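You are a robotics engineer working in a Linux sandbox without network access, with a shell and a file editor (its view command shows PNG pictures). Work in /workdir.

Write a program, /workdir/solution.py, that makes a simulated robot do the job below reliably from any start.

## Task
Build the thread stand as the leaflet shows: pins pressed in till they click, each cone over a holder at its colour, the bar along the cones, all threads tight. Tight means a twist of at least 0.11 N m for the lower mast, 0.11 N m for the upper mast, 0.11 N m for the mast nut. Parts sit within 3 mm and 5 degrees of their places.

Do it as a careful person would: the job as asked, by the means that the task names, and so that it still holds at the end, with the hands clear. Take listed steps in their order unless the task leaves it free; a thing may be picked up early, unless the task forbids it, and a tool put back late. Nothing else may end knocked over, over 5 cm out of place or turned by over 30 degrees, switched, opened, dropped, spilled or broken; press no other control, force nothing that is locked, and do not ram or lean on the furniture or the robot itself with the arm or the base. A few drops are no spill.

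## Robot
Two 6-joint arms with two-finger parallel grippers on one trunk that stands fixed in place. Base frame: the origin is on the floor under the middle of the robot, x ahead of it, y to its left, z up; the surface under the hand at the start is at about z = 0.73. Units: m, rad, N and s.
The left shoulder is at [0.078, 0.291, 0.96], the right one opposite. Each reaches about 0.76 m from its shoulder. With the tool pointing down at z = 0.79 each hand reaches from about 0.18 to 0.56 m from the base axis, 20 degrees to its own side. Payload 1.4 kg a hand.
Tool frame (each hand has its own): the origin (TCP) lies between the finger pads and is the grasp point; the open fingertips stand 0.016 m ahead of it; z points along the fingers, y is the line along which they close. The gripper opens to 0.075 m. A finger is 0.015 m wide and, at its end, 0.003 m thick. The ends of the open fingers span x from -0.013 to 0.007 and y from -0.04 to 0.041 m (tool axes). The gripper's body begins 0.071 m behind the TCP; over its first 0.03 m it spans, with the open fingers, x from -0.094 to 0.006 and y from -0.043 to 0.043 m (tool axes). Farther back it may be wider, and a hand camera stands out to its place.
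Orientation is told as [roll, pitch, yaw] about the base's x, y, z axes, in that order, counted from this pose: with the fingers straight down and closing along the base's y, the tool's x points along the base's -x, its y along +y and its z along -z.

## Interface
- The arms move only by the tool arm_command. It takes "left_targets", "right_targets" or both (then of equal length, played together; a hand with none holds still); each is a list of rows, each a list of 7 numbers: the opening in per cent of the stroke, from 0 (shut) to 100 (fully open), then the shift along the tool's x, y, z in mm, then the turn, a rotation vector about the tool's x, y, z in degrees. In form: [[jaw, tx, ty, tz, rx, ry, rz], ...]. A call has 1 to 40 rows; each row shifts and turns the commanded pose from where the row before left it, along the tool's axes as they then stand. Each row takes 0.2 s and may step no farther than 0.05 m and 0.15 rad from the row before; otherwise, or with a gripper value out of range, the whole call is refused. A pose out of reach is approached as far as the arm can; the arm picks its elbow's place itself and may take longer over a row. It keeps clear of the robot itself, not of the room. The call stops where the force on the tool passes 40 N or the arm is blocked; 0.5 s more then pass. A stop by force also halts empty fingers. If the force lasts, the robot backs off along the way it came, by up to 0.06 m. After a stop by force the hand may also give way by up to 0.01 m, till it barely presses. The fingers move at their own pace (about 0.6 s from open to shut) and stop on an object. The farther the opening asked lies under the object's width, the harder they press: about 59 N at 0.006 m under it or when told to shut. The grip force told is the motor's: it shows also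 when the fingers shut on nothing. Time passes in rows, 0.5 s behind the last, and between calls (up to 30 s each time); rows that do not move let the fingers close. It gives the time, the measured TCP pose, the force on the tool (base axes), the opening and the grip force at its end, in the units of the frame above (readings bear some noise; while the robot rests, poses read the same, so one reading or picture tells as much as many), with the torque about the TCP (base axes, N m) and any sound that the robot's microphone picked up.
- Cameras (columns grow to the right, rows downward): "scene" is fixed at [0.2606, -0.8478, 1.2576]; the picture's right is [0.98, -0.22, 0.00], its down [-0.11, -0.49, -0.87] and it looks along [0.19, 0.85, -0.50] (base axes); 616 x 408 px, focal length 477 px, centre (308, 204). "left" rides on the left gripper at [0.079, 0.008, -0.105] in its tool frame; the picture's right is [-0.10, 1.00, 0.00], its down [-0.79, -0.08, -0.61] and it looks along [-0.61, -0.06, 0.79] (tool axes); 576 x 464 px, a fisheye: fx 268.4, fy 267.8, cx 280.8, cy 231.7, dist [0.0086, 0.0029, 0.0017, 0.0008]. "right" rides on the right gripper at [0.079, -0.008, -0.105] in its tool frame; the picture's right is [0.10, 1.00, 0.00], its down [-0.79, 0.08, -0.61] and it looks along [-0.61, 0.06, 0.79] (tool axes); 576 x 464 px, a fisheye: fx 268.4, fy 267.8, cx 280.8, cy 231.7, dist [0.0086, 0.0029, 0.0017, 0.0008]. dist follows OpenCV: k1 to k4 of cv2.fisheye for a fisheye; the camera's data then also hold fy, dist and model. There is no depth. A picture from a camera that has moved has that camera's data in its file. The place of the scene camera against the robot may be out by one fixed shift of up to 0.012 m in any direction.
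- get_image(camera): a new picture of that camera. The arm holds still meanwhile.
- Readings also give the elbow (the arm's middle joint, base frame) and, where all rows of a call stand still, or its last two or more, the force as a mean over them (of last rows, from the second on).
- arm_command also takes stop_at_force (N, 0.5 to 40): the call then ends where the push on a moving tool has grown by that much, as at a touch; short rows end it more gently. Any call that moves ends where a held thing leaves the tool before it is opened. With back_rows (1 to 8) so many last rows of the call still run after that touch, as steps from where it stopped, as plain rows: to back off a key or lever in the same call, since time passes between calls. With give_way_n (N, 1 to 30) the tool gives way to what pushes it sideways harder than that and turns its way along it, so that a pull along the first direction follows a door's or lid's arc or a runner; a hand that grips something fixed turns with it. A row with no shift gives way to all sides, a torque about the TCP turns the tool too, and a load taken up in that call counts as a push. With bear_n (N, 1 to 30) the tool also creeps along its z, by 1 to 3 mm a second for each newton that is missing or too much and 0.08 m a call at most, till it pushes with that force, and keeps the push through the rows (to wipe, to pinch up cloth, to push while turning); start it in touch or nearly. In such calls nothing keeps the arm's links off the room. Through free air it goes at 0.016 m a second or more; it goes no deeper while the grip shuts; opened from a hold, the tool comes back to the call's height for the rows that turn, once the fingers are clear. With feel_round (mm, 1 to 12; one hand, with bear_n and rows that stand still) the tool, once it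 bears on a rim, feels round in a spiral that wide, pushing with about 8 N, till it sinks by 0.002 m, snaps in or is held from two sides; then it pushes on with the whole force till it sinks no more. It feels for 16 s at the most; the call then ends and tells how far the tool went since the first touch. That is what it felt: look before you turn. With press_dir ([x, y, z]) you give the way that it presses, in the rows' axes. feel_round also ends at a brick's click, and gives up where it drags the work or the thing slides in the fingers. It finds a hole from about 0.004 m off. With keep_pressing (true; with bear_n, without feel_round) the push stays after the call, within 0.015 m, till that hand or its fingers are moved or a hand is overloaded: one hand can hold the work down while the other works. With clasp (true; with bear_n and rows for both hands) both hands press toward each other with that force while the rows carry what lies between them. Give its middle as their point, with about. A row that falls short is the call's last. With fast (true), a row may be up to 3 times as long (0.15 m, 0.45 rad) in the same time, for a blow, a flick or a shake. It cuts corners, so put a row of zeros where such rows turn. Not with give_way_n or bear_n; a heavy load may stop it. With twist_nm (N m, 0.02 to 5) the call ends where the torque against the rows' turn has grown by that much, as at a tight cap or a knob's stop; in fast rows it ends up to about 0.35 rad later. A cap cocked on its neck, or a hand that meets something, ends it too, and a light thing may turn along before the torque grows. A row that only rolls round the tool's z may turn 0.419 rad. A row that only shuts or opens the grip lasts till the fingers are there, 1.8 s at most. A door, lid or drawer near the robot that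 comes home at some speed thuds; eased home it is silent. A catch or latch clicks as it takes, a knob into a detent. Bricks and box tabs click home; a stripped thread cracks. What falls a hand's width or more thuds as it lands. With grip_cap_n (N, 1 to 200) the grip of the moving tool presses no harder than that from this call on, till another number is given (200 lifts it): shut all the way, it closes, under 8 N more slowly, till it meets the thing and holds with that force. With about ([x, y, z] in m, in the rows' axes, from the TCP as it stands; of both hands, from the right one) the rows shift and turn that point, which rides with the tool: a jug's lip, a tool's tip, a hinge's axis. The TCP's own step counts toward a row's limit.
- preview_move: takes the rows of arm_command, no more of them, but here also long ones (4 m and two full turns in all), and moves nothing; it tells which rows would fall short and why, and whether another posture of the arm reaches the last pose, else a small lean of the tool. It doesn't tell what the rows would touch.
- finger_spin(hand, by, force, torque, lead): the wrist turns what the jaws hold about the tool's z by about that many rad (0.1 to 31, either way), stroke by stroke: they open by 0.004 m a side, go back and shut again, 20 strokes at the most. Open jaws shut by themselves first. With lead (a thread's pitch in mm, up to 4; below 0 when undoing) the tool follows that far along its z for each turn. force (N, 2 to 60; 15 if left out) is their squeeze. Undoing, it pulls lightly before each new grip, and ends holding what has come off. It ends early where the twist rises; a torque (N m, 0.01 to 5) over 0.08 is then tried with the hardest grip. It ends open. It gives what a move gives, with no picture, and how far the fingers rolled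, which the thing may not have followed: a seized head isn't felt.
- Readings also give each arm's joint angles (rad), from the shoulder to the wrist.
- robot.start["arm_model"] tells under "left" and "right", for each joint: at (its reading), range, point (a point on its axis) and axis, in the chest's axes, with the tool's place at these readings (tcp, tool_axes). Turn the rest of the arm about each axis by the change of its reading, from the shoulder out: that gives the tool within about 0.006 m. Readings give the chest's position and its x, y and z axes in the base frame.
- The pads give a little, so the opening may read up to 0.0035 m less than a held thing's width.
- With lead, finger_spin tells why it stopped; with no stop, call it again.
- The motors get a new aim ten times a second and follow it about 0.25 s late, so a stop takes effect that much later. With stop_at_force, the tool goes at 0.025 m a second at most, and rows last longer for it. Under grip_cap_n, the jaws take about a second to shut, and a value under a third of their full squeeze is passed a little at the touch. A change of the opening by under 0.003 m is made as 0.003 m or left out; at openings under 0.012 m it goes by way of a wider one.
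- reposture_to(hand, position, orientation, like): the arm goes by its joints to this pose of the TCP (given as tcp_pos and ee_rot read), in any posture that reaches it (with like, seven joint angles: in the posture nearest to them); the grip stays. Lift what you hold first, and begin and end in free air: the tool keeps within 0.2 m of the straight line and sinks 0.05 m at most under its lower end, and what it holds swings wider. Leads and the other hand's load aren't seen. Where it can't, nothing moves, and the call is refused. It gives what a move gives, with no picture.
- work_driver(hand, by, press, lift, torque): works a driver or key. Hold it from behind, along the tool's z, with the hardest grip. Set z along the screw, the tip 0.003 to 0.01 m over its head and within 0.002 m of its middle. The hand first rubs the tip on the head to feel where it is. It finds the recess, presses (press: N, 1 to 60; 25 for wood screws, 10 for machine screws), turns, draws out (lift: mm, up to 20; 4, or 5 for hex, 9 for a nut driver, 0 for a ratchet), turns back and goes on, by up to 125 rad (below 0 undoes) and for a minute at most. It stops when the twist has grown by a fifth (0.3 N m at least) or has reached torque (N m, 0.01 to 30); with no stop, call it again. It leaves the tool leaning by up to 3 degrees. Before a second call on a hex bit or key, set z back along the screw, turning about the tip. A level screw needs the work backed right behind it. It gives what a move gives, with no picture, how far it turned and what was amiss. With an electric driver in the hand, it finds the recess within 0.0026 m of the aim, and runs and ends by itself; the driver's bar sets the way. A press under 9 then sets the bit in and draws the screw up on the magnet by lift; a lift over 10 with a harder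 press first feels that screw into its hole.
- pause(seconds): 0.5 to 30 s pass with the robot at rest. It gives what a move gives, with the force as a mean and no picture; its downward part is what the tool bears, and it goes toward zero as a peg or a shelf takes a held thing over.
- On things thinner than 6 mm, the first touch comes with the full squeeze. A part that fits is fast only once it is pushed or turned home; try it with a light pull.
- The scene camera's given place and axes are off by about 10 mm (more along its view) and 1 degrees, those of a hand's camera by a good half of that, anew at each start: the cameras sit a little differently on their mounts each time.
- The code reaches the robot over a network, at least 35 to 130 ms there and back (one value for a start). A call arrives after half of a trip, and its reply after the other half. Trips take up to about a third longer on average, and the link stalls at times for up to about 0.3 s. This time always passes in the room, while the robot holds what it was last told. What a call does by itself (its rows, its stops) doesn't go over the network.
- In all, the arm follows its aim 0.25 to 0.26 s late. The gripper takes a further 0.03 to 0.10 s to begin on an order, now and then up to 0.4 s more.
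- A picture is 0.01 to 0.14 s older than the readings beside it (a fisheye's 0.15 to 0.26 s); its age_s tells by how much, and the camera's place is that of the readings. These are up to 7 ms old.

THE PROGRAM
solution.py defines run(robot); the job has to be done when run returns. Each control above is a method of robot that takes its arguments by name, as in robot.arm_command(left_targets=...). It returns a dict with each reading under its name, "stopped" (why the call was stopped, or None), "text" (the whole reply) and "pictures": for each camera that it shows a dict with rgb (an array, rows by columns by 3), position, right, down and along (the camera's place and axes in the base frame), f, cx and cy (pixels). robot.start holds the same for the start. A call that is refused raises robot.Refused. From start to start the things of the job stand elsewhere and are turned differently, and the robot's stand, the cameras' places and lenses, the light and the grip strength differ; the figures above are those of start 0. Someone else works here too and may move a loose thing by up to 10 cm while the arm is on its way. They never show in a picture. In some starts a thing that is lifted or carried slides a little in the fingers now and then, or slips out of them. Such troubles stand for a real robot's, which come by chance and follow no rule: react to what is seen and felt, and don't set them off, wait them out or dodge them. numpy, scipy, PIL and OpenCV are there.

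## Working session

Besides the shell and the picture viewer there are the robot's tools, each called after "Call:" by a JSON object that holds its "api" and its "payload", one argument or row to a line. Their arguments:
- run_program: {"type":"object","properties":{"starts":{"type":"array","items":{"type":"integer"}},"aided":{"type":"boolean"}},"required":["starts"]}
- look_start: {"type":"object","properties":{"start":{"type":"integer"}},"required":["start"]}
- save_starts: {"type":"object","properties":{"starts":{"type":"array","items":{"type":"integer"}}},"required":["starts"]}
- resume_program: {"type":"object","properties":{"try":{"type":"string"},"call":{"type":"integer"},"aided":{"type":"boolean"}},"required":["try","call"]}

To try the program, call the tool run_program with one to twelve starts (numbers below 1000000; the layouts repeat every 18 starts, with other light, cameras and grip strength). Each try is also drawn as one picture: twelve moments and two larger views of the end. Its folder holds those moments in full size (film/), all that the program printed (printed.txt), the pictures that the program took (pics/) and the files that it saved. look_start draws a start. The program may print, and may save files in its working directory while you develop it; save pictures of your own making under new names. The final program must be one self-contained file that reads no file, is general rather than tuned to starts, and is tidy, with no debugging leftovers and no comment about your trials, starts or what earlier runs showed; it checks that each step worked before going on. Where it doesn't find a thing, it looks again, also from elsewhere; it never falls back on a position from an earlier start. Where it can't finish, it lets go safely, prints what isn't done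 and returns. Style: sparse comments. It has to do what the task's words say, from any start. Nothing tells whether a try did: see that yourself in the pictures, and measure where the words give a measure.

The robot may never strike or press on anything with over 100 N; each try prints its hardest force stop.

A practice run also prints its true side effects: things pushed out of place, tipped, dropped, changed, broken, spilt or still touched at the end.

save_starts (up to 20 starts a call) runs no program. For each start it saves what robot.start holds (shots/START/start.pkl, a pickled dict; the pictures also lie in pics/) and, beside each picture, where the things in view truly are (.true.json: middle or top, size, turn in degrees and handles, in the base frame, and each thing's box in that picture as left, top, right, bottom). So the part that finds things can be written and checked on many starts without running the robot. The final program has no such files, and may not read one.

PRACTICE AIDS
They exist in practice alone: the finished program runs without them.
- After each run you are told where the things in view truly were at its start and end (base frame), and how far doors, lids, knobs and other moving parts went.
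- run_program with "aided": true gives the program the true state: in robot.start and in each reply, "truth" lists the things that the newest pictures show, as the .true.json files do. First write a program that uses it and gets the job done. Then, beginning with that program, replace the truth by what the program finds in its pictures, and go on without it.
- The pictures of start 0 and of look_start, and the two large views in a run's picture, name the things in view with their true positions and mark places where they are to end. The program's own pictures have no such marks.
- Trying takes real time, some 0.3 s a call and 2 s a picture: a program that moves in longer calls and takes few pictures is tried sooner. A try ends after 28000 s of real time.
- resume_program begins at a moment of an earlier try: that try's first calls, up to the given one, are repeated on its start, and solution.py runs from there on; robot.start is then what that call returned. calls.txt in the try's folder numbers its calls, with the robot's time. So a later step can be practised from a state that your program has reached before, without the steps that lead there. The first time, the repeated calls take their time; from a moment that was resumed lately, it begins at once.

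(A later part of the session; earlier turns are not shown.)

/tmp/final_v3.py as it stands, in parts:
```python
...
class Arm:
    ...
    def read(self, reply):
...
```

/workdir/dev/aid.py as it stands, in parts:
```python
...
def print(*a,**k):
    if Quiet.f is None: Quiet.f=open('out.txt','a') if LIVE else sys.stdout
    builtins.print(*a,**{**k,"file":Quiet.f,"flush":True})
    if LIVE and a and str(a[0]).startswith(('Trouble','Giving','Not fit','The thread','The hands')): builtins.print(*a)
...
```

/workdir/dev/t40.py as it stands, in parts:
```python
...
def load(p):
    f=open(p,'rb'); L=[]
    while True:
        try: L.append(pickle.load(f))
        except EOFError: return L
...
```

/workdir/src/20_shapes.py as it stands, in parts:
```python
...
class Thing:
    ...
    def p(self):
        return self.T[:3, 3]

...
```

Call:
{"api": "run_program", "payload": {
  "starts": [207,208,209,210,211,212,213,214,215]
}}

```text
start 207: the program ran to its end; ended at 1498 s after 752 calls; force stops 0; side effects: none; picture: runs/054_start207/film.png
truly, at the start (base frame, m): cone stand base middle [0.515, 0.008, 0.749], turned -95.0 degrees; cone holder middle [0.348, 0.49, 0.748], turned 90.0 degrees; brown thread cone middle [0.452, -0.461, 0.785], turned -98.0 degrees; cone holder middle [0.326, 0.332, 0.748], turned 28.0 degrees; blue thread cone middle [0.326, -0.129, 0.785], turned -168.0 degrees; cone holder middle [0.38, 0.165, 0.748], turned -77.0 degrees; black thread cone middle [0.479, -0.275, 0.785], turned 6.0 degrees; cone holder middle [0.306, 0.117, 0.748], turned 141.0 degrees; red thread cone middle [0.338, -0.376, 0.785], turned -48.0 degrees; thread guide bar middle [0.401, -0.058, 0.736], turned -85.0 degrees; spool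 pin middle [0.448, 0.417, 0.776], turned 2.0 degrees; spool pin middle [0.45, 0.373, 0.776], turned 2.0 degrees; spool pin middle [0.452, 0.329, 0.776], turned 2.0 degrees; spool pin middle [0.453, 0.285, 0.776], turned 2.0 degrees; lower mast middle [0.553, 0.326, 0.807], turned 27.0 degrees; upper mast middle [0.58, 0.273, 0.804], turned 27.0 degrees
truly, at the end (base frame, m): cone stand base middle [0.44, 0.011, 0.749], turned -104.0 degrees; brown thread cone middle [0.479, 0.149, 0.804], turned -46.0 degrees; blue thread cone middle [0.461, 0.073, 0.804], turned 137.0 degrees; black thread cone middle [0.43, -0.053, 0.804], turned 66.0 degrees; red thread cone middle [0.412, -0.131, 0.804], turned -9.0 degrees; thread guide bar middle [0.446, 0.009, 0.963], turned -103.0 degrees; lower mast middle [0.446, 0.009, 0.818], turned -10.0 degrees; upper mast middle [0.446, 0.009, 0.925], turned -5.0 degrees; mast nut middle [0.446, 0.009, 0.98], turned 162.0 degrees; pin block middle [0.448, 0.351, 0.744], turned -89.0 degrees; peg board middle [0.563, 0.299, 0.744], turned -62.0 degrees
Trouble: the cone holder has been moved.
The thread stand is built.

start 208: the program ran to its end; ended at 1573 s after 799 calls; force stops 0; side effects: none; picture: runs/054_start208/film.png
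truly, at the start (base frame, m): cone stand base middle [0.611, -0.138, 0.749], turned -97.0 degrees; cone holder middle [0.401, 0.356, 0.748], turned 136.0 degrees; brown thread cone middle [0.428, -0.504, 0.785], turned 141.0 degrees; cone holder middle [0.319, 0.336, 0.748], turned 33.0 degrees; blue thread cone middle [0.332, -0.325, 0.785], turned -4.0 degrees; cone holder middle [0.339, 0.228, 0.748], turned -112.0 degrees; black thread cone middle [0.434, -0.318, 0.785], turned -62.0 degrees; cone holder middle [0.336, -0.027, 0.748], turned 138.0 degrees; red thread cone middle [0.331, -0.45, 0.785], turned -30.0 degrees; thread guide bar middle [0.439, -0.083, 0.736], turned -91.0 degrees; spool pin middle [0.484, 0.247, 0.776], turned -2.0 degrees; spool pin middle [0.483, 0.203, 0.776], turned -2.0 degrees; spool pin middle [0.482, 0.159, 0.776], turned -2.0 degrees; spool pin middle [0.48, 0.115, 0.776], turned -2.0 degrees; lower mast middle [0.64, 0.226, 0.807], turned 14.0 degrees; upper mast middle [0.655, 0.168, 0.804], turned 14.0 degrees
truly, at the end (base frame, m): cone stand base middle [0.448, -0.126, 0.749], turned -85.0 degrees; brown thread cone middle [0.442, 0.018, 0.804], turned -149.0 degrees; blue thread cone middle [0.449, -0.062, 0.804], turned 64.0 degrees; black thread cone middle [0.457, -0.191, 0.804], turned 14.0 degrees; red thread cone middle [0.466, -0.27, 0.804], turned -26.0 degrees; thread guide bar middle [0.454, -0.126, 0.963], turned -85.0 degrees; lower mast middle [0.454, -0.125, 0.818], turned -25.0 degrees; upper mast middle [0.454, -0.125, 0.925], turned -21.0 degrees; mast nut middle [0.454, -0.125, 0.98], turned -147.0 degrees; pin block middle [0.476, 0.179, 0.744], turned -91.0 degrees; peg board middle [0.641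, 0.2, 0.744], turned -75.0 degrees
The thread stand is built.

start 209: the program ran to its end; ended at 1623 s after 857 calls; force stops 0; side effects: none; picture: runs/054_start209/film.png
truly, at the start (base frame, m): cone stand base middle [0.653, -0.156, 0.749], turned 97.0 degrees; cone holder middle [0.476, 0.373, 0.748], turned 99.0 degrees; brown thread cone middle [0.587, -0.513, 0.785], turned -13.0 degrees; cone holder middle [0.371, 0.23, 0.748], turned -66.0 degrees; blue thread cone middle [0.385, -0.272, 0.785], turned -179.0 degrees; cone holder middle [0.346, 0.129, 0.748], turned -4.0 degrees; black thread cone middle [0.437, -0.36, 0.785], turned -130.0 degrees; cone holder middle [0.479, 0.043, 0.748], turned -180.0 degrees; red thread cone middle [0.426, -0.501, 0.785], turned 125.0 degrees; thread guide bar middle [0.541, -0.091, 0.736], turned -93.0 degrees; spool pin middle [0.451, 0.278, 0.776], turned 35.0 degrees; spool pin middle [0.476, 0.241, 0.776], turned 35.0 degrees; spool pin middle [0.501, 0.205, 0.776], turned 35.0 degrees; spool pin middle [0.527, 0.169, 0.776], turned 35.0 degrees; lower mast middle [0.703, 0.264, 0.807], turned 5.0 degrees; upper mast middle [0.709, 0.204, 0.804], turned 5.0 degrees
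truly, at the end (base frame, m): cone stand base middle [0.458, -0.068, 0.749], turned 92.0 degrees; brown thread cone middle [0.455, -0.212, 0.804], turned 37.0 degrees; blue thread cone middle [0.453, -0.132, 0.804], turned -116.0 degrees; black thread cone middle [0.449, -0.004, 0.804], turned -67.0 degrees; red thread cone middle [0.447, 0.075, 0.804], turned -161.0 degrees; thread guide bar middle [0.451, -0.068, 0.963], turned -90.0 degrees; lower mast middle [0.451, -0.068, 0.818], turned -32.0 degrees; upper mast middle [0.451, -0.068, 0.925], turned -24.0 degrees; mast nut middle [0.451, -0.068, 0.98], turned 13.0 degrees; pin block middle [0.487, 0.224, 0.744], turned -55.0 degrees
The thread stand is built.

start 210: the program ran to its end; ended at 1328 s after 631 calls; force stops 0; side effects: none; picture: runs/054_start210/film.png
truly, at the start (base frame, m): cone stand base middle [0.455, 0.005, 0.749], turned 95.0 degrees; cone holder middle [0.261, 0.479, 0.748], turned 17.0 degrees; brown thread cone middle [0.378, -0.368, 0.785], turned 78.0 degrees; cone holder middle [0.262, 0.305, 0.748], turned 122.0 degrees; blue thread cone middle [0.248, -0.215, 0.785], turned 0.0 degrees; cone holder middle [0.258, 0.226, 0.748], turned 122.0 degrees; black thread cone middle [0.5, -0.25, 0.785], turned 138.0 degrees; cone holder middle [0.302, 0.135, 0.748], turned -122.0 degrees; red thread cone middle [0.338, -0.467, 0.785], turned 128.0 degrees; thread guide bar middle [0.321, -0.101, 0.736], turned -91.0 degrees; spool pin middle [0.337, 0.437, 0.776], turned 9.0 degrees; spool pin middle [0.344, 0.394, 0.776], turned 9.0 degrees; spool pin middle [0.351, 0.35, 0.776], turned 9.0 degrees; spool pin middle [0.358, 0.307, 0.776], turned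 9.0 degrees; lower mast middle [0.489, 0.345, 0.807], turned 20.0 degrees; upper mast middle [0.51, 0.289, 0.804], turned 20.0 degrees
truly, at the end (base frame, m): cone stand base middle [0.455, 0.005, 0.749], turned 95.0 degrees; brown thread cone middle [0.461, -0.139, 0.804], turned 127.0 degrees; blue thread cone middle [0.453, -0.058, 0.804], turned -25.0 degrees; black thread cone middle [0.444, 0.069, 0.804], turned 137.0 degrees; red thread cone middle [0.436, 0.15, 0.804], turned -151.0 degrees; thread guide bar middle [0.448, 0.005, 0.963], turned -86.0 degrees; lower mast middle [0.448, 0.005, 0.818], turned -21.0 degrees; upper mast middle [0.448, 0.005, 0.925], turned -12.0 degrees; mast nut middle [0.448, 0.005, 0.98], turned 110.0 degrees; pin block middle [0.347, 0.371, 0.744], turned -80.0 degrees; peg board middle [0.493, 0.317, 0.744], turned -70.0 degrees
The thread stand is built.

start 211: the program ran to its end; ended at 1486 s after 741 calls; force stops 0; side effects: none; picture: runs/054_start211/film.png
truly, at the start (base frame, m): cone stand base middle [0.531, -0.088, 0.749], turned -93.0 degrees; cone holder middle [0.334, 0.346, 0.748], turned 78.0 degrees; brown thread cone middle [0.61, -0.383, 0.785], turned 88.0 degrees; cone holder middle [0.334, 0.22, 0.748], turned -81.0 degrees; blue thread cone middle [0.371, -0.382, 0.785], turned 87.0 degrees; cone holder middle [0.323, 0.086, 0.748], turned -41.0 degrees; black thread cone middle [0.485, -0.386, 0.785], turned -76.0 degrees; cone holder middle [0.333, -0.004, 0.748], turned 147.0 degrees; red thread cone middle [0.456, -0.562, 0.785], turned -8.0 degrees; thread guide bar middle [0.413, -0.153, 0.736], turned -98.0 degrees; spool pin middle [0.435, 0.284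, 0.776], turned 12.0 degrees; spool pin middle [0.444, 0.241, 0.776], turned 12.0 degrees; spool pin middle [0.453, 0.198, 0.776], turned 12.0 degrees; spool pin middle [0.462, 0.155, 0.776], turned 12.0 degrees; lower mast middle [0.635, 0.267, 0.807], turned 2.0 degrees; upper mast middle [0.638, 0.207, 0.804], turned 2.0 degrees
truly, at the end (base frame, m): cone stand base middle [0.448, -0.092, 0.749], turned -93.0 degrees; brown thread cone middle [0.461, 0.053, 0.804], turned 152.0 degrees; blue thread cone middle [0.459, -0.026, 0.804], turned 154.0 degrees; black thread cone middle [0.45, -0.158, 0.804], turned 2.0 degrees; red thread cone middle [0.448, -0.237, 0.804], turned 66.0 degrees; thread guide bar middle [0.454, -0.093, 0.963], turned -91.0 degrees; lower mast middle [0.455, -0.092, 0.818], turned -37.0 degrees; upper mast middle [0.455, -0.092, 0.925], turned -31.0 degrees; mast nut middle [0.455, -0.092, 0.98], turned 165.0 degrees; pin block middle [0.446, 0.218, 0.744], turned -79.0 degrees; peg board middle [0.627, 0.239, 0.744], turned -89.0 degrees
Trouble: the mast nut has been moved.
The thread stand is built.

start 212: the program ran to its end; ended at 1768 s after 963 calls; force stops 0; side effects: none; picture: runs/054_start212/film.png
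truly, at the start (base frame, m): cone stand base middle [0.569, -0.099, 0.749], turned -94.0 degrees; cone holder middle [0.389, 0.39, 0.748], turned -67.0 degrees; brown thread cone middle [0.493, -0.456, 0.785], turned -121.0 degrees; cone holder middle [0.387, 0.268, 0.748], turned -116.0 degrees; blue thread cone middle [0.354, -0.266, 0.785], turned 84.0 degrees; cone holder middle [0.374, 0.168, 0.748], turned -144.0 degrees; black thread cone middle [0.589, -0.351, 0.785], turned -88.0 degrees; cone holder middle [0.449, 0.065, 0.748], turned 116.0 degrees; red thread cone middle [0.391, -0.393, 0.785], turned -104.0 degrees; thread guide bar middle [0.43, -0.182, 0.736], turned -84.0 degrees; spool pin middle [0.487, 0.296, 0.776], turned 9.0 degrees; spool pin middle [0.494, 0.253, 0.776], turned 9.0 degrees; spool pin middle [0.5, 0.209, 0.776], turned 9.0 degrees; spool pin middle [0.507, 0.166, 0.776], turned 9.0 degrees; lower mast middle [0.691, 0.266, 0.807], turned 19.0 degrees; upper mast middle [0.711, 0.209, 0.804], turned 19.0 degrees
truly, at the end (base frame, m): cone stand base middle [0.46, -0.074, 0.749], turned -85.0 degrees; brown thread cone middle [0.454, 0.072, 0.804], turned -57.0 degrees; blue thread cone middle [0.461, -0.008, 0.804], turned 144.0 degrees; black thread cone middle [0.471, -0.139, 0.804], turned 1.0 degrees; red thread cone middle [0.479, -0.218, 0.804], turned -47.0 degrees; thread guide bar middle [0.466, -0.074, 0.963], turned -86.0 degrees; lower mast middle [0.467, -0.073, 0.818], turned -18.0 degrees; upper mast middle [0.467, -0.073, 0.925], turned -9.0 degrees; mast nut middle [0.467, -0.073, 0.98], turned -56.0 degrees; pin block middle [0.491, 0.228, 0.744], turned -82.0 degrees
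The thread stand is built.

start 213: the program ran to its end; ended at 1518 s after 770 calls; force stops 0; side effects: none; picture: runs/054_start213/film.png
truly, at the start (base frame, m): cone stand base middle [0.618, 0.011, 0.749], turned -101.0 degrees; cone holder middle [0.421, 0.48, 0.748], turned -137.0 degrees; brown thread cone middle [0.594, -0.316, 0.785], turned 132.0 degrees; cone holder middle [0.408, 0.37, 0.748], turned -68.0 degrees; blue thread cone middle [0.398, -0.208, 0.785], turned -123.0 degrees; cone holder middle [0.414, 0.295, 0.748], turned -164.0 degrees; black thread cone middle [0.499, -0.32, 0.785], turned -76.0 degrees; cone holder middle [0.374, 0.094, 0.748], turned -92.0 degrees; red thread cone middle [0.399, -0.304, 0.785], turned 98.0 degrees; thread guide bar middle [0.437, 0.051, 0.736], turned -96.0 degrees; spool pin middle [0.523, 0.42, 0.776], turned 5.0 degrees; spool pin middle [0.527, 0.377, 0.776], turned 5.0 degrees; spool pin middle [0.532, 0.333, 0.776], turned 5.0 degrees; spool pin middle [0.536, 0.289, 0.776], turned 5.0 degrees; lower mast middle [0.611, 0.326, 0.807], turned 14.0 degrees; upper mast middle [0.626, 0.267, 0.804], turned 14.0 degrees
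truly, at the end (base frame, m): cone stand base middle [0.475, 0.034, 0.749], turned -105.0 degrees; brown thread cone middle [0.519, 0.173, 0.804], turned 149.0 degrees; blue thread cone middle [0.497, 0.096, 0.804], turned -156.0 degrees; black thread cone middle [0.465, -0.03, 0.804], turned -26.0 degrees; red thread cone middle [0.444, -0.108, 0.804], turned 125.0 degrees; thread guide bar middle [0.482, 0.033, 0.963], turned -105.0 degrees; lower mast middle [0.482, 0.032, 0.818], turned -20.0 degrees; upper mast middle [0.482, 0.032, 0.925], turned -13.0 degrees; mast nut middle [0.482, 0.032, 0.98], turned 27.0 degrees; pin block middle [0.524, 0.355, 0.744], turned -84.0 degrees; peg board middle [0.61, 0.298, 0.744], turned -76.0 degrees
The thread stand is built.

start 214: the program ran to its end; ended at 1693 s after 885 calls; force stops 0; side effects: none; picture: runs/054_start214/film.png
truly, at the start (base frame, m): cone stand base middle [0.517, 0.079, 0.749], turned 86.0 degrees; cone holder middle [0.354, 0.397, 0.748], turned 9.0 degrees; brown thread cone middle [0.512, -0.383, 0.785], turned -161.0 degrees; cone holder middle [0.251, 0.375, 0.748], turned 55.0 degrees; blue thread cone middle [0.271, -0.137, 0.785], turned 173.0 degrees; cone holder middle [0.314, 0.298, 0.748], turned -64.0 degrees; black thread cone middle [0.339, -0.233, 0.785], turned -37.0 degrees; cone holder middle [0.301, 0.203, 0.748], turned 84.0 degrees; red thread cone middle [0.361, -0.329, 0.785], turned -157.0 degrees; thread guide bar middle [0.389, 0.091, 0.736], turned -88.0 degrees; spool pin middle [0.435, 0.485, 0.776], turned 2.0 degrees; spool pin middle [0.437, 0.441, 0.776], turned 2.0 degrees; spool pin middle [0.439, 0.397, 0.776], turned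 2.0 degrees; spool pin middle [0.441, 0.353, 0.776], turned 2.0 degrees; lower mast middle [0.585, 0.433, 0.807], turned 8.0 degrees; upper mast middle [0.593, 0.374, 0.804], turned 8.0 degrees
truly, at the end (base frame, m): cone stand base middle [0.46, 0.032, 0.749], turned 86.0 degrees; brown thread cone middle [0.443, -0.111, 0.804], turned -107.0 degrees; blue thread cone middle [0.448, -0.031, 0.804], turned 169.0 degrees; black thread cone middle [0.458, 0.098, 0.804], turned -28.0 degrees; red thread cone middle [0.462, 0.177, 0.804], turned -99.0 degrees; thread guide bar middle [0.453, 0.033, 0.963], turned -93.0 degrees; lower mast middle [0.453, 0.033, 0.818], turned -39.0 degrees; upper mast middle [0.453, 0.033, 0.925], turned -32.0 degrees; mast nut middle [0.453, 0.033, 0.98], turned -134.0 degrees; pin block middle [0.431, 0.418, 0.744], turned -87.0 degrees; peg board middle [0.585, 0.403, 0.744], turned -84.0 degrees
Trouble: the cone holder has been moved.
Trouble: the cone stand base isn't where it was.
The thread stand is built.

start 215: the program ran to its end; ended at 1628 s after 809 calls; force stops 0; side effects: none; picture: runs/054_start215/film.png
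truly, at the start (base frame, m): cone stand base middle [0.548, -0.019, 0.749], turned -88.0 degrees; cone holder middle [0.394, 0.377, 0.748], turned 52.0 degrees; brown thread cone middle [0.509, -0.409, 0.785], turned 96.0 degrees; cone holder middle [0.321, 0.255, 0.748], turned -73.0 degrees; blue thread cone middle [0.394, -0.309, 0.785], turned -55.0 degrees; cone holder middle [0.343, 0.144, 0.748], turned 63.0 degrees; black thread cone middle [0.589, -0.299, 0.785], turned 112.0 degrees; cone holder middle [0.332, 0.045, 0.748], turned 104.0 degrees; red thread cone middle [0.403, -0.468, 0.785], turned 135.0 degrees; thread guide bar middle [0.434, -0.07, 0.736], turned -96.0 degrees; spool pin middle [0.424, 0.293, 0.776], turned 8.0 degrees; spool pin middle [0.431, 0.25, 0.776], turned 8.0 degrees; spool pin middle [0.437, 0.206, 0.776], turned 8.0 degrees; spool pin middle [0.444, 0.163, 0.776], turned 8.0 degrees; lower mast middle [0.679, 0.285, 0.807], turned -19.0 degrees; upper mast middle [0.66, 0.228, 0.804], turned -19.0 degrees
truly, at the end (base frame, m): cone stand base middle [0.438, -0.078, 0.749], turned -81.0 degrees; brown thread cone middle [0.422, 0.066, 0.804], turned 154.0 degrees; blue thread cone middle [0.435, -0.012, 0.804], turned 0.0 degrees; black thread cone middle [0.453, -0.141, 0.804], turned -166.0 degrees; red thread cone middle [0.467, -0.22, 0.804], turned -157.0 degrees; thread guide bar middle [0.444, -0.077, 0.963], turned -82.0 degrees; lower mast middle [0.444, -0.077, 0.818], turned -59.0 degrees; upper mast middle [0.444, -0.077, 0.925], turned -49.0 degrees; mast nut middle [0.444, -0.077, 0.98], turned -31.0 degrees; pin block middle [0.431, 0.225, 0.744], turned -82.0 degrees
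The thread stand is built.
```

```bash
cd /workdir && cat > dev/chk.py <<'EOF'
import numpy as np
def check(s,yaw,mast,cones,bar):
    X=np.array([-145,-65,65,145]); C=np.array(cones)-mast
    best=min((np.linalg.norm(C-np.outer(X,[np.cos(a),np.sin(a)]),axis=1).max(),a) for a in np.radians(yaw+np.linspace(-.5,.5,11)))
    print(s,'worst cone %.1f mm'%best[0],'bar %.0f deg'%((bar-yaw+90)%180-90))
EOF
python3 - <<'EOF'
exec(open('/workdir/dev/chk.py').read())
check(207,-104,(446,9),[(479,149),(461,73),(430,-53),(412,-131)],-103)
check(208,-85,(454,-125),[(442,18),(449,-62),(457,-191),(466,-270)],-85)
check(209,92,(451,-68),[(455,-212),(453,-132),(449,-4),(447,75)],-90)
check(210,95,(448,5),[(461,-139),(453,-58),(444,69),(436,150)],-86)
check(211,-93,(455,-92),[(461,53),(459,-26),(450,-158),(448,-237)],-91)
check(212,-85,(467,-73),[(454,72),(461,-8),(471,-139),(479,-218)],-86)
check(213,-105,(482,32),[(519,173),(497,96),(465,-30),(444,-108)],-105)
check(214,86,(453,33),[(443,-111),(448,-31),(458,98),(462,177)],-93)
check(215,-81,(444,-77),[(422,66),(435,-12),(453,-141),(467,-220)],-82)
EOF
```

```text
207 worst cone 1.4 mm bar 1 deg
208 worst cone 2.4 mm bar 0 deg
209 worst cone 1.9 mm bar -2 deg
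210 worst cone 1.8 mm bar -1 deg
211 worst cone 1.9 mm bar 2 deg
212 worst cone 1.7 mm bar -1 deg
213 worst cone 1.7 mm bar 0 deg
214 worst cone 1.1 mm bar 1 deg
215 worst cone 1.1 mm bar -1 deg
```

View /workdir/runs/054_start214/film.png

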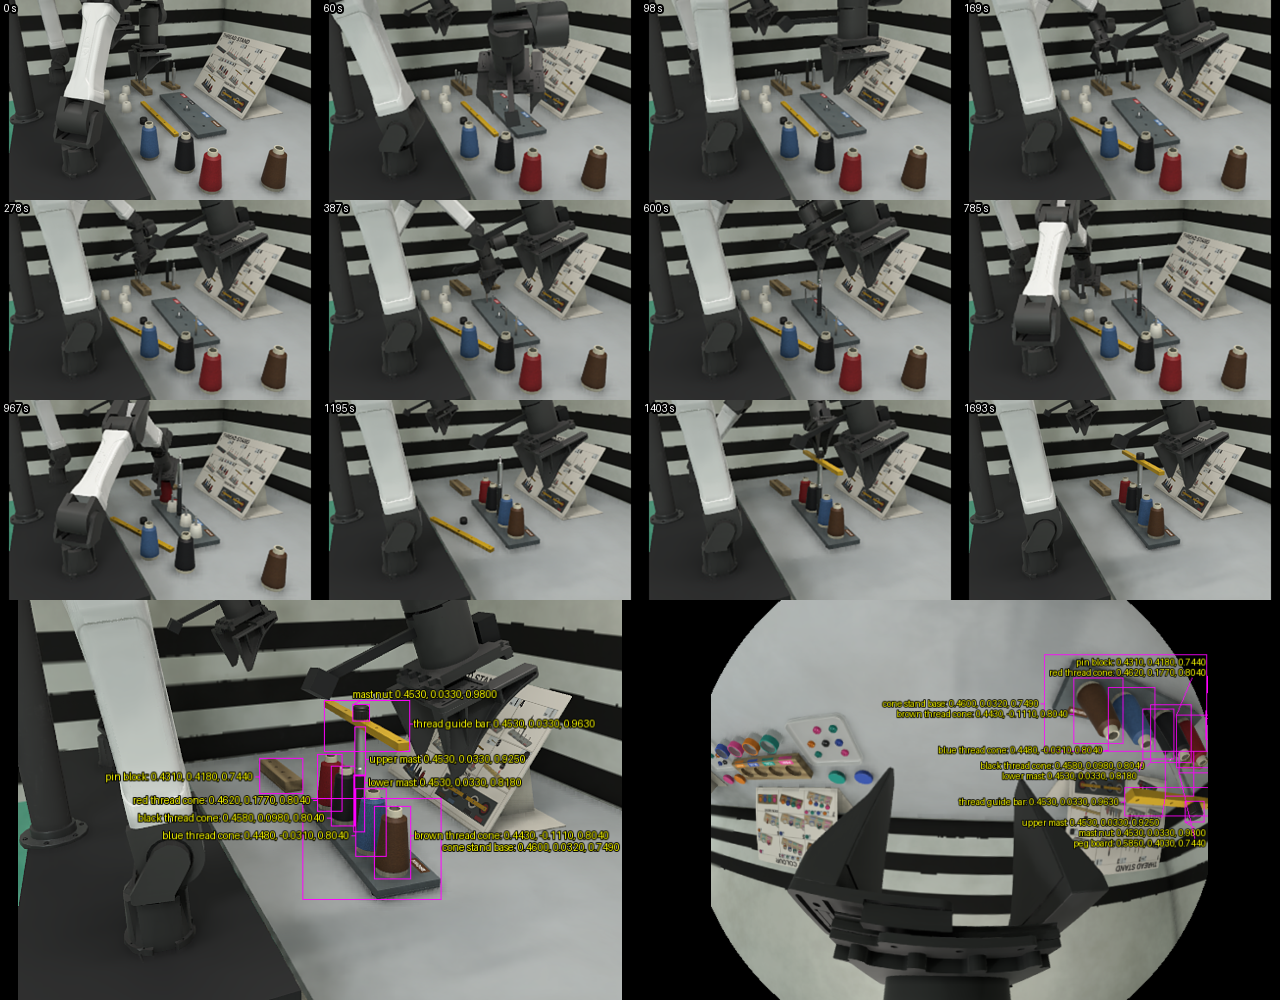

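Call:
{"api": "run_program", "payload": {
  "starts": [216,217,218,219,220,221,222,223,224]
}}

```text
start 216: the program ran to its end; ended at 1485 s after 739 calls; force stops 0; side effects: none; picture: runs/055_start216/film.png
truly, at the start (base frame, m): cone stand base middle [0.63, -0.038, 0.749], turned 85.0 degrees; cone holder middle [0.468, 0.385, 0.748], turned 102.0 degrees; brown thread cone middle [0.496, -0.423, 0.785], turned -168.0 degrees; cone holder middle [0.334, 0.197, 0.748], turned -62.0 degrees; blue thread cone middle [0.327, -0.35, 0.785], turned 153.0 degrees; cone holder middle [0.296, 0.125, 0.748], turned -77.0 degrees; black thread cone middle [0.56, -0.321, 0.785], turned -21.0 degrees; cone holder middle [0.342, -0.003, 0.748], turned -175.0 degrees; red thread cone middle [0.393, -0.447, 0.785], turned 16.0 degrees; thread guide bar middle [0.432, -0.061, 0.736], turned -84.0 degrees; spool pin middle [0.47, 0.312, 0.776], turned -14.0 degrees; spool pin middle [0.46, 0.269, 0.776], turned -14.0 degrees; spool pin middle [0.449, 0.227, 0.776], turned -14.0 degrees; spool pin middle [0.439, 0.184, 0.776], turned -14.0 degrees; lower mast middle [0.551, 0.269, 0.807], turned 25.0 degrees; upper mast middle [0.576, 0.215, 0.804], turned 25.0 degrees
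truly, at the end (base frame, m): cone stand base middle [0.438, -0.065, 0.749], turned 87.0 degrees; brown thread cone middle [0.423, -0.209, 0.804], turned -124.0 degrees; blue thread cone middle [0.427, -0.129, 0.804], turned -128.0 degrees; black thread cone middle [0.434, -0.001, 0.804], turned 35.0 degrees; red thread cone middle [0.439, 0.08, 0.804], turned 84.0 degrees; thread guide bar middle [0.431, -0.065, 0.963], turned -91.0 degrees; lower mast middle [0.432, -0.064, 0.818], turned -13.0 degrees; upper mast middle [0.432, -0.064, 0.925], turned -7.0 degrees; mast nut middle [0.432, -0.064, 0.98], turned -151.0 degrees; pin block middle [0.452, 0.247, 0.744], turned -104.0 degrees; peg board middle [0.558, 0.242, 0.744], turned -66.0 degrees
The thread stand is built.

start 217: the program ran to its end; ended at 1588 s after 820 calls; force stops 0; side effects: none; picture: runs/055_start217/film.png
truly, at the start (base frame, m): cone stand base middle [0.573, -0.108, 0.749], turned -111.0 degrees; cone holder middle [0.427, 0.403, 0.748], turned -145.0 degrees; brown thread cone middle [0.496, -0.491, 0.785], turned 34.0 degrees; cone holder middle [0.352, 0.305, 0.748], turned 179.0 degrees; blue thread cone middle [0.336, -0.23, 0.785], turned -135.0 degrees; cone holder middle [0.386, 0.181, 0.748], turned -84.0 degrees; black thread cone middle [0.43, -0.385, 0.785], turned 168.0 degrees; cone holder middle [0.366, 0.099, 0.748], turned 7.0 degrees; red thread cone middle [0.331, -0.43, 0.785], turned -6.0 degrees; thread guide bar middle [0.415, -0.163, 0.736], turned -87.0 degrees; spool pin middle [0.465, 0.307, 0.776], turned -5.0 degrees; spool pin middle [0.461, 0.263, 0.776], turned -5.0 degrees; spool pin middle [0.457, 0.219, 0.776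], turned -5.0 degrees; spool pin middle [0.453, 0.175, 0.776], turned -5.0 degrees; lower mast middle [0.667, 0.216, 0.807], turned 14.0 degrees; upper mast middle [0.681, 0.157, 0.804], turned 14.0 degrees
truly, at the end (base frame, m): cone stand base middle [0.442, -0.073, 0.749], turned -116.0 degrees; brown thread cone middle [0.51, 0.055, 0.804], turned 110.0 degrees; blue thread cone middle [0.475, -0.016, 0.804], turned -166.0 degrees; black thread cone middle [0.418, -0.133, 0.804], turned -125.0 degrees; red thread cone middle [0.383, -0.206, 0.804], turned 36.0 degrees; thread guide bar middle [0.448, -0.076, 0.963], turned -115.0 degrees; lower mast middle [0.447, -0.076, 0.818], turned -20.0 degrees; upper mast middle [0.447, -0.076, 0.925], turned -11.0 degrees; mast nut middle [0.447, -0.076, 0.98], turned -134.0 degrees; pin block middle [0.455, 0.242, 0.744], turned -95.0 degrees
Trouble: the blue thread cone has been moved.
The thread stand is built.

start 218: the program ran to its end; ended at 1492 s after 772 calls; force stops 0; side effects: none; picture: runs/055_start218/film.png
truly, at the start (base frame, m): cone stand base middle [0.583, -0.115, 0.749], turned 97.0 degrees; cone holder middle [0.364, 0.329, 0.748], turned 73.0 degrees; brown thread cone middle [0.568, -0.435, 0.785], turned -45.0 degrees; cone holder middle [0.382, 0.165, 0.748], turned -92.0 degrees; blue thread cone middle [0.336, -0.373, 0.785], turned 105.0 degrees; cone holder middle [0.405, 0.091, 0.748], turned -89.0 degrees; black thread cone middle [0.428, -0.357, 0.785], turned -80.0 degrees; cone holder middle [0.309, 0.08, 0.748], turned 174.0 degrees; red thread cone middle [0.43, -0.547, 0.785], turned 55.0 degrees; thread guide bar middle [0.44,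 -0.135, 0.736], turned -87.0 degrees; spool pin middle [0.452, 0.296, 0.776], turned 8.0 degrees; spool pin middle [0.458, 0.252, 0.776], turned 8.0 degrees; spool pin middle [0.464, 0.208, 0.776], turned 8.0 degrees; spool pin middle [0.47, 0.165, 0.776], turned 8.0 degrees; lower mast middle [0.622, 0.238, 0.807], turned 1.0 degrees; upper mast middle [0.623, 0.178, 0.804], turned 1.0 degrees
truly, at the end (base frame, m): cone stand base middle [0.44, -0.086, 0.749], turned 93.0 degrees; brown thread cone middle [0.44, -0.23, 0.804], turned -5.0 degrees; blue thread cone middle [0.436, -0.152, 0.804], turned -159.0 degrees; black thread cone middle [0.429, -0.021, 0.804], turned -20.0 degrees; red thread cone middle [0.425, 0.058, 0.804], turned 133.0 degrees; thread guide bar middle [0.433, -0.087, 0.963], turned -87.0 degrees; lower mast middle [0.433, -0.086, 0.818], turned -37.0 degrees; upper mast middle [0.433, -0.086, 0.925], turned -33.0 degrees; mast nut middle [0.433, -0.086, 0.98], turned 119.0 degrees; pin block middle [0.456, 0.228, 0.744], turned -83.0 degrees; peg board middle [0.615, 0.21, 0.744], turned -91.0 degrees
The thread stand is built.

start 219: the program ran to its end; ended at 1589 s after 800 calls; force stops 0; side effects: none; picture: runs/055_start219/film.png
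truly, at the start (base frame, m): cone stand base middle [0.567, -0.02, 0.749], turned -85.0 degrees; cone holder middle [0.399, 0.48, 0.748], turned -141.0 degrees; brown thread cone middle [0.56, -0.33, 0.785], turned 0.0 degrees; cone holder middle [0.334, 0.381, 0.748], turned 118.0 degrees; blue thread cone middle [0.337, -0.26, 0.785], turned 119.0 degrees; cone holder middle [0.325, 0.203, 0.748], turned -94.0 degrees; black thread cone middle [0.482, -0.276, 0.785], turned -84.0 degrees; cone holder middle [0.343, 0.081, 0.748], turned 145.0 degrees; red thread cone middle [0.376, -0.365, 0.785], turned -7.0 degrees; thread guide bar middle [0.432, 0.005, 0.736], turned -81.0 degrees; spool pin middle [0.425, 0.353, 0.776], turned -1.0 degrees; spool pin middle [0.424, 0.309, 0.776], turned -1.0 degrees; spool pin middle [0.423, 0.265, 0.776], turned -1.0 degrees; spool pin middle [0.422, 0.221, 0.776], turned -1.0 degrees; lower mast middle [0.565, 0.296, 0.807], turned 5.0 degrees; upper mast middle [0.57, 0.237, 0.804], turned 5.0 degrees
truly, at the end (base frame, m): cone stand base middle [0.429, -0.024, 0.749], turned -74.0 degrees; brown thread cone middle [0.393, 0.117, 0.804], turned 54.0 degrees; blue thread cone middle [0.417, 0.04, 0.804], turned 132.0 degrees; black thread cone middle [0.451, -0.086, 0.804], turned 1.0 degrees; red thread cone middle [0.474, -0.161, 0.804], turned -7.0 degrees; thread guide bar middle [0.434, -0.022, 0.963], turned -74.0 degrees; lower mast middle [0.435, -0.022, 0.818], turned -28.0 degrees; upper mast middle [0.435, -0.022, 0.925], turned -30.0 degrees; mast nut middle [0.435, -0.022, 0.98], turned -112.0 degrees; pin block middle [0.421, 0.287, 0.744], turned -92.0 degrees; peg board middle [0.563, 0.267,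 0.744], turned -88.0 degrees
The thread stand is built.

start 220: the program ran to its end; ended at 2434 s after 1461 calls; force stops 0; side effects: none; picture: runs/055_start220/film.png
truly, at the start (base frame, m): cone stand base middle [0.636, -0.1, 0.749], turned 73.0 degrees; cone holder middle [0.472, 0.358, 0.748], turned -87.0 degrees; brown thread cone middle [0.67, -0.438, 0.785], turned 124.0 degrees; cone holder middle [0.396, 0.235, 0.748], turned -87.0 degrees; blue thread cone middle [0.398, -0.308, 0.785], turned 36.0 degrees; cone holder middle [0.394, 0.062, 0.748], turned 10.0 degrees; black thread cone middle [0.54, -0.393, 0.785], turned -98.0 degrees; cone holder middle [0.379, -0.142, 0.748], turned 155.0 degrees; red thread cone middle [0.381, -0.417, 0.785], turned -107.0 degrees; thread guide bar middle [0.482, -0.136, 0.736], turned -85.0 degrees; spool pin middle [0.475, 0.221, 0.776], turned 4.0 degrees; spool pin middle [0.478, 0.177, 0.776], turned 4.0 degrees; spool pin middle [0.481, 0.133, 0.776], turned 4.0 degrees; spool pin middle [0.483, 0.089, 0.776], turned 4.0 degrees; lower mast middle [0.641, 0.284, 0.807], turned 16.0 degrees; upper mast middle [0.658, 0.226, 0.804], turned 16.0 degrees
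truly, at the end (base frame, m): cone stand base middle [0.455, -0.128, 0.749], turned 76.0 degrees; cone holder middle [0.472, 0.358, 0.748], turned -87.0 degrees; brown thread cone middle [0.67, -0.438, 0.785], turned 124.0 degrees; cone holder middle [0.413, -0.266, 0.767], turned -144.0 degrees; blue thread cone middle [0.576, 0.104, 0.785], turned 76.0 degrees; cone holder middle [0.546, 0.183, 0.748], turned 16.0 degrees; black thread cone middle [0.529, -0.416, 0.785], turned -101.0 degrees; cone holder middle [0.557, -0.156, 0.748], turned 166.0 degrees; red thread cone middle [0.381, -0.417, 0.785], turned -107.0 degrees; thread guide bar middle [0.383, 0.024, 0.736], turned -100.0 degrees; spool pin middle [0.464, -0.063, 0.777], turned -31.0 degrees; spool pin middle [0.484, 0.015, 0.777], turned -18.0 degrees; spool pin middle [0.432, -0.189, 0.777], turned -26.0 degrees; spool pin middle [0.413, -0.266, 0.777], turned -39.0 degrees; lower mast middle [0.448, -0.126, 0.818], turned -32.0 degrees; upper mast middle [0.448, -0.126, 0.925], turned -26.0 degrees
Trouble: the cone holder doesn't find its place.
Trouble: the cone holder doesn't find its place.
Trouble: the cone holder doesn't find its place.
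Trouble: the cone holder doesn't find its place.
Trouble: the cone holder doesn't find its place.
Trouble: the cone holder doesn't find its place.
Giving up: trying again didn't help.
Not fitted: cone holder, cone holder, cone holder, red thread cone, black thread cone, blue thread cone, brown thread cone, thread guide bar, mast nut.

start 221: the program ran to its end; ended at 1886 s after 1027 calls; force stops 0; side effects: none; picture: runs/055_start221/film.png
truly, at the start (base frame, m): cone stand base middle [0.697, 0.01, 0.749], turned 80.0 degrees; cone holder middle [0.531, 0.475, 0.748], turned 3.0 degrees; brown thread cone middle [0.686, -0.323, 0.785], turned -114.0 degrees; cone holder middle [0.453, 0.385, 0.748], turned -88.0 degrees; blue thread cone middle [0.424, -0.221, 0.785], turned -15.0 degrees; cone holder middle [0.447, 0.247, 0.748], turned -95.0 degrees; black thread cone middle [0.604, -0.275, 0.785], turned -90.0 degrees; cone holder middle [0.411, 0.041, 0.748], turned -84.0 degrees; red thread cone middle [0.527, -0.441, 0.785], turned 166.0 degrees; thread guide bar middle [0.496, -0.087, 0.736], turned -87.0 degrees; spool pin middle [0.534, 0.366, 0.776], turned 2.0 degrees; spool pin middle [0.536, 0.322, 0.776], turned 2.0 degrees; spool pin middle [0.537, 0.278, 0.776], turned 2.0 degrees; spool pin middle [0.539, 0.234, 0.776], turned 2.0 degrees; lower mast middle [0.652, 0.324, 0.807], turned 27.0 degrees; upper mast middle [0.68, 0.271, 0.804], turned 27.0 degrees
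truly, at the end (base frame, m): cone stand base middle [0.506, -0.026, 0.749], turned 81.0 degrees; brown thread cone middle [0.476, -0.169, 0.804], turned -94.0 degrees; blue thread cone middle [0.489, -0.088, 0.804], turned 30.0 degrees; black thread cone middle [0.508, 0.04, 0.804], turned -39.0 degrees; red thread cone middle [0.522, 0.12, 0.804], turned -134.0 degrees; thread guide bar middle [0.499, -0.025, 0.963], turned -96.0 degrees; lower mast middle [0.499, -0.025, 0.818], turned -9.0 degrees; upper mast middle [0.499, -0.025, 0.925], turned -1.0 degrees; mast nut middle [0.499, -0.025, 0.98], turned -128.0 degrees; pin block middle [0.534, 0.299, 0.744], turned -88.0 degrees; peg board middle [0.658, 0.298, 0.744], turned -62.0 degrees
Trouble: the mast nut has been moved.
Trouble: the cone stand base isn't where it was.
The thread stand is built.

start 222: the program ran to its end; ended at 1549 s after 778 calls; force stops 0; side effects: none; picture: runs/055_start222/film.png
truly, at the start (base frame, m): cone stand base middle [0.572, 0.001, 0.749], turned -99.0 degrees; cone holder middle [0.351, 0.376, 0.748], turned -169.0 degrees; brown thread cone middle [0.537, -0.448, 0.785], turned 166.0 degrees; cone holder middle [0.434, 0.147, 0.748], turned -66.0 degrees; blue thread cone middle [0.383, -0.34, 0.785], turned -71.0 degrees; cone holder middle [0.343, 0.247, 0.748], turned -67.0 degrees; black thread cone middle [0.486, -0.322, 0.785], turned -68.0 degrees; cone holder middle [0.359, 0.007, 0.748], turned -43.0 degrees; red thread cone middle [0.395, -0.483, 0.785], turned 152.0 degrees; thread guide bar middle [0.43, -0.07, 0.736], turned -85.0 degrees; spool pin middle [0.436, 0.359, 0.776], turned 1.0 degrees; spool pin middle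 [0.436, 0.315, 0.776], turned 1.0 degrees; spool pin middle [0.437, 0.271, 0.776], turned 1.0 degrees; spool pin middle [0.437, 0.227, 0.776], turned 1.0 degrees; lower mast middle [0.556, 0.307, 0.807], turned 14.0 degrees; upper mast middle [0.571, 0.248, 0.804], turned 14.0 degrees
truly, at the end (base frame, m): cone stand base middle [0.45, -0.028, 0.749], turned -104.0 degrees; brown thread cone middle [0.492, 0.111, 0.804], turned -132.0 degrees; blue thread cone middle [0.471, 0.033, 0.804], turned -25.0 degrees; black thread cone middle [0.438, -0.094, 0.804], turned -6.0 degrees; red thread cone middle [0.419, -0.17, 0.804], turned -158.0 degrees; thread guide bar middle [0.456, -0.031, 0.963], turned -105.0 degrees; lower mast middle [0.456, -0.03, 0.818], turned -26.0 degrees; upper mast middle [0.456, -0.03, 0.925], turned -19.0 degrees; mast nut middle [0.456, -0.03, 0.98], turned -167.0 degrees; pin block middle [0.435, 0.293, 0.744], turned -89.0 degrees; peg board middle [0.559, 0.278, 0.744], turned -77.0 degrees
The thread stand is built.

start 223: the program ran to its end; ended at 1544 s after 769 calls; force stops 0; side effects: none; picture: runs/055_start223/film.png
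truly, at the start (base frame, m): cone stand base middle [0.499, 0.046, 0.749], turned 73.0 degrees; cone holder middle [0.258, 0.542, 0.748], turned 57.0 degrees; brown thread cone middle [0.381, -0.371, 0.785], turned 13.0 degrees; cone holder middle [0.219, 0.373, 0.748], turned 176.0 degrees; blue thread cone middle [0.232, -0.232, 0.785], turned -157.0 degrees; cone holder middle [0.22, 0.246, 0.748], turned 67.0 degrees; black thread cone middle [0.482, -0.239, 0.785], turned -35.0 degrees; cone holder middle [0.244, 0.16, 0.748], turned 22.0 degrees; red thread cone middle [0.219, -0.387, 0.785], turned -118.0 degrees; thread guide bar middle [0.341, -0.014, 0.736], turned -91.0 degrees; spool pin middle [0.308, 0.412, 0.776], turned -5.0 degrees; spool pin middle [0.304, 0.368, 0.776], turned -5.0 degrees; spool pin middle [0.3, 0.324, 0.776], turned -5.0 degrees; spool pin middle [0.295, 0.281, 0.776], turned -5.0 degrees; lower mast middle [0.437, 0.441, 0.807], turned -32.0 degrees; upper mast middle [0.405, 0.39, 0.804], turned -32.0 degrees
truly, at the end (base frame, m): cone stand base middle [0.452, 0.03, 0.749], turned 74.0 degrees; brown thread cone middle [0.407, -0.107, 0.804], turned 54.0 degrees; blue thread cone middle [0.428, -0.03, 0.804], turned -23.0 degrees; black thread cone middle [0.463, 0.094, 0.804], turned -85.0 degrees; red thread cone middle [0.486, 0.171, 0.804], turned -26.0 degrees; thread guide bar middle [0.445, 0.032, 0.963], turned -104.0 degrees; lower mast middle [0.446, 0.032, 0.818], turned -88.0 degrees; upper mast middle [0.446, 0.032, 0.925], turned -80.0 degrees; mast nut middle [0.446, 0.032, 0.98], turned -97.0 degrees; pin block middle [0.3, 0.345, 0.744], turned -95.0 degrees; peg board middle [0.419, 0.414, 0.744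], turned -122.0 degrees; teal coat button middle [0.511, -0.629, 0.742], turned 82.0 degrees
The thread stand is built.

start 224: the program ran to its end; ended at 1513 s after 770 calls; force stops 0; side effects: none; picture: runs/055_start224/film.png
truly, at the start (base frame, m): cone stand base middle [0.575, -0.048, 0.749], turned -68.0 degrees; cone holder middle [0.317, 0.346, 0.748], turned 26.0 degrees; brown thread cone middle [0.454, -0.452, 0.785], turned 118.0 degrees; cone holder middle [0.332, 0.274, 0.748], turned -77.0 degrees; blue thread cone middle [0.336, -0.221, 0.785], turned -3.0 degrees; cone holder middle [0.337, 0.162, 0.748], turned 8.0 degrees; black thread cone middle [0.516, -0.315, 0.785], turned 175.0 degrees; cone holder middle [0.327, 0.039, 0.748], turned 86.0 degrees; red thread cone middle [0.336, -0.467, 0.785], turned -17.0 degrees; thread guide bar middle [0.418, -0.126, 0.736], turned -92.0 degrees; spool pin middle [0.415, 0.33, 0.776], turned 10.0 degrees; spool pin middle [0.423, 0.286, 0.776], turned 10.0 degrees; spool pin middle [0.43, 0.243, 0.776], turned 10.0 degrees; spool pin middle [0.438, 0.199, 0.776], turned 10.0 degrees; lower mast middle [0.628, 0.285, 0.807], turned -31.0 degrees; upper mast middle [0.597, 0.233, 0.804], turned -31.0 degrees
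truly, at the end (base frame, m): cone stand base middle [0.453, -0.053, 0.749], turned -67.0 degrees; brown thread cone middle [0.4, 0.083, 0.804], turned -171.0 degrees; blue thread cone middle [0.432, 0.008, 0.804], turned 5.0 degrees; black thread cone middle [0.485, -0.112, 0.804], turned -84.0 degrees; red thread cone middle [0.516, -0.184, 0.804], turned 0.0 degrees; thread guide bar middle [0.458, -0.05, 0.963], turned -65.0 degrees; lower mast middle [0.459, -0.051, 0.818], turned -53.0 degrees; upper mast middle [0.459, -0.051, 0.925], turned -64.0 degrees; mast nut middle [0.459, -0.051, 0.98], turned -24.0 degrees; pin block middle [0.426, 0.264, 0.744], turned -80.0 degrees; peg board middle [0.605, 0.258, 0.744], turned -121.0 degrees
The thread stand is built.
```

```bash
cd /workdir; python3 - <<'EOF'
import cv2,numpy as np,json,glob,os
d='runs/055_start220/pics/'
L=sorted(glob.glob(d+'*.png'),key=lambda p:int(os.path.basename(p).split('_')[0]))
print(len(L))
print(' '.join('%s:%s'%(os.path.basename(p)[:-4],','.join('%.0f'%(100*x) for x in json.load(open(p[:-4]+'.json'))['position'])) for p in L[92:175]))
EOF
```

```text
187
588_right:29,-31,88 599_right:28,-30,85 601_right:35,-47,85 608_right:43,-33,91 616_right:44,-33,91 618_left:26,-0,102 630_right:44,-33,91 632_left:25,-2,99 650_right:43,-33,91 653_left:25,-1,99 689_right:44,-33,91 691_left:26,-1,102 730_right:44,-33,91 732_left:26,-0,102 757_left:19,14,111 759_left:28,14,110 761_left:27,33,110 763_left:20,32,112 766_right:44,-33,91 768_left:31,4,99 779_right:43,-33,91 781_left:31,4,99 820_right:43,-33,90 822_left:31,4,98 862_right:43,-33,91 901_right:44,-33,90 903_left:31,3,98 918_left:19,14,112 920_left:28,14,110 922_left:27,33,110 924_left:20,31,112 928_right:45,-32,91 930_left:32,4,100 940_right:44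,-32,91 949_right:44,-32,92 958_right:44,-32,92 967_right:44,-32,92 976_right:44,-32,92 986_right:44,-32,92 995_right:44,-32,92 1004_right:44,-32,92 1013_right:44,-32,92 1022_right:44,-32,92 1031_right:44,-32,92 1041_right:44,-32,92 1050_right:44,-32,91 1062_left:19,14,111 1064_left:28,14,110 1066_left:27,33,110 1068_left:20,31,112 1071_right:43,-32,90 1110_right:44,-32,90 1112_left:30,4,98 1124_right:43,-32,90 1135_right:43,-32,90 1146_right:43,-32,90 1158_right:43,-32,91 1169_right:43,-32,91 1180_right:43,-32,90 1191_right:43,-32,90 1202_right:43,-32,90 1213_right:43,-32,90 1228_left:19,14,111 1230_left:28,14,110 1232_left:27,33,110 1234_left:20,32,112 1237_right:45,-31,91 1239_left:32,4,100 1249_right:45,-32,92 1258_right:45,-32,92 1267_right:45,-32,92 1276_right:45,-32,92 1286_right:44,-32,92 1295_right:44,-32,92 1304_right:44,-32,92 1313_right:44,-32,92 1322_right:44,-32,92 1331_right:44,-32,92 1340_right:44,-32,92 1349_right:44,-31,92 1359_right:44,-31,92 1371_left:19,14,111 1373_left:28,14,110
```

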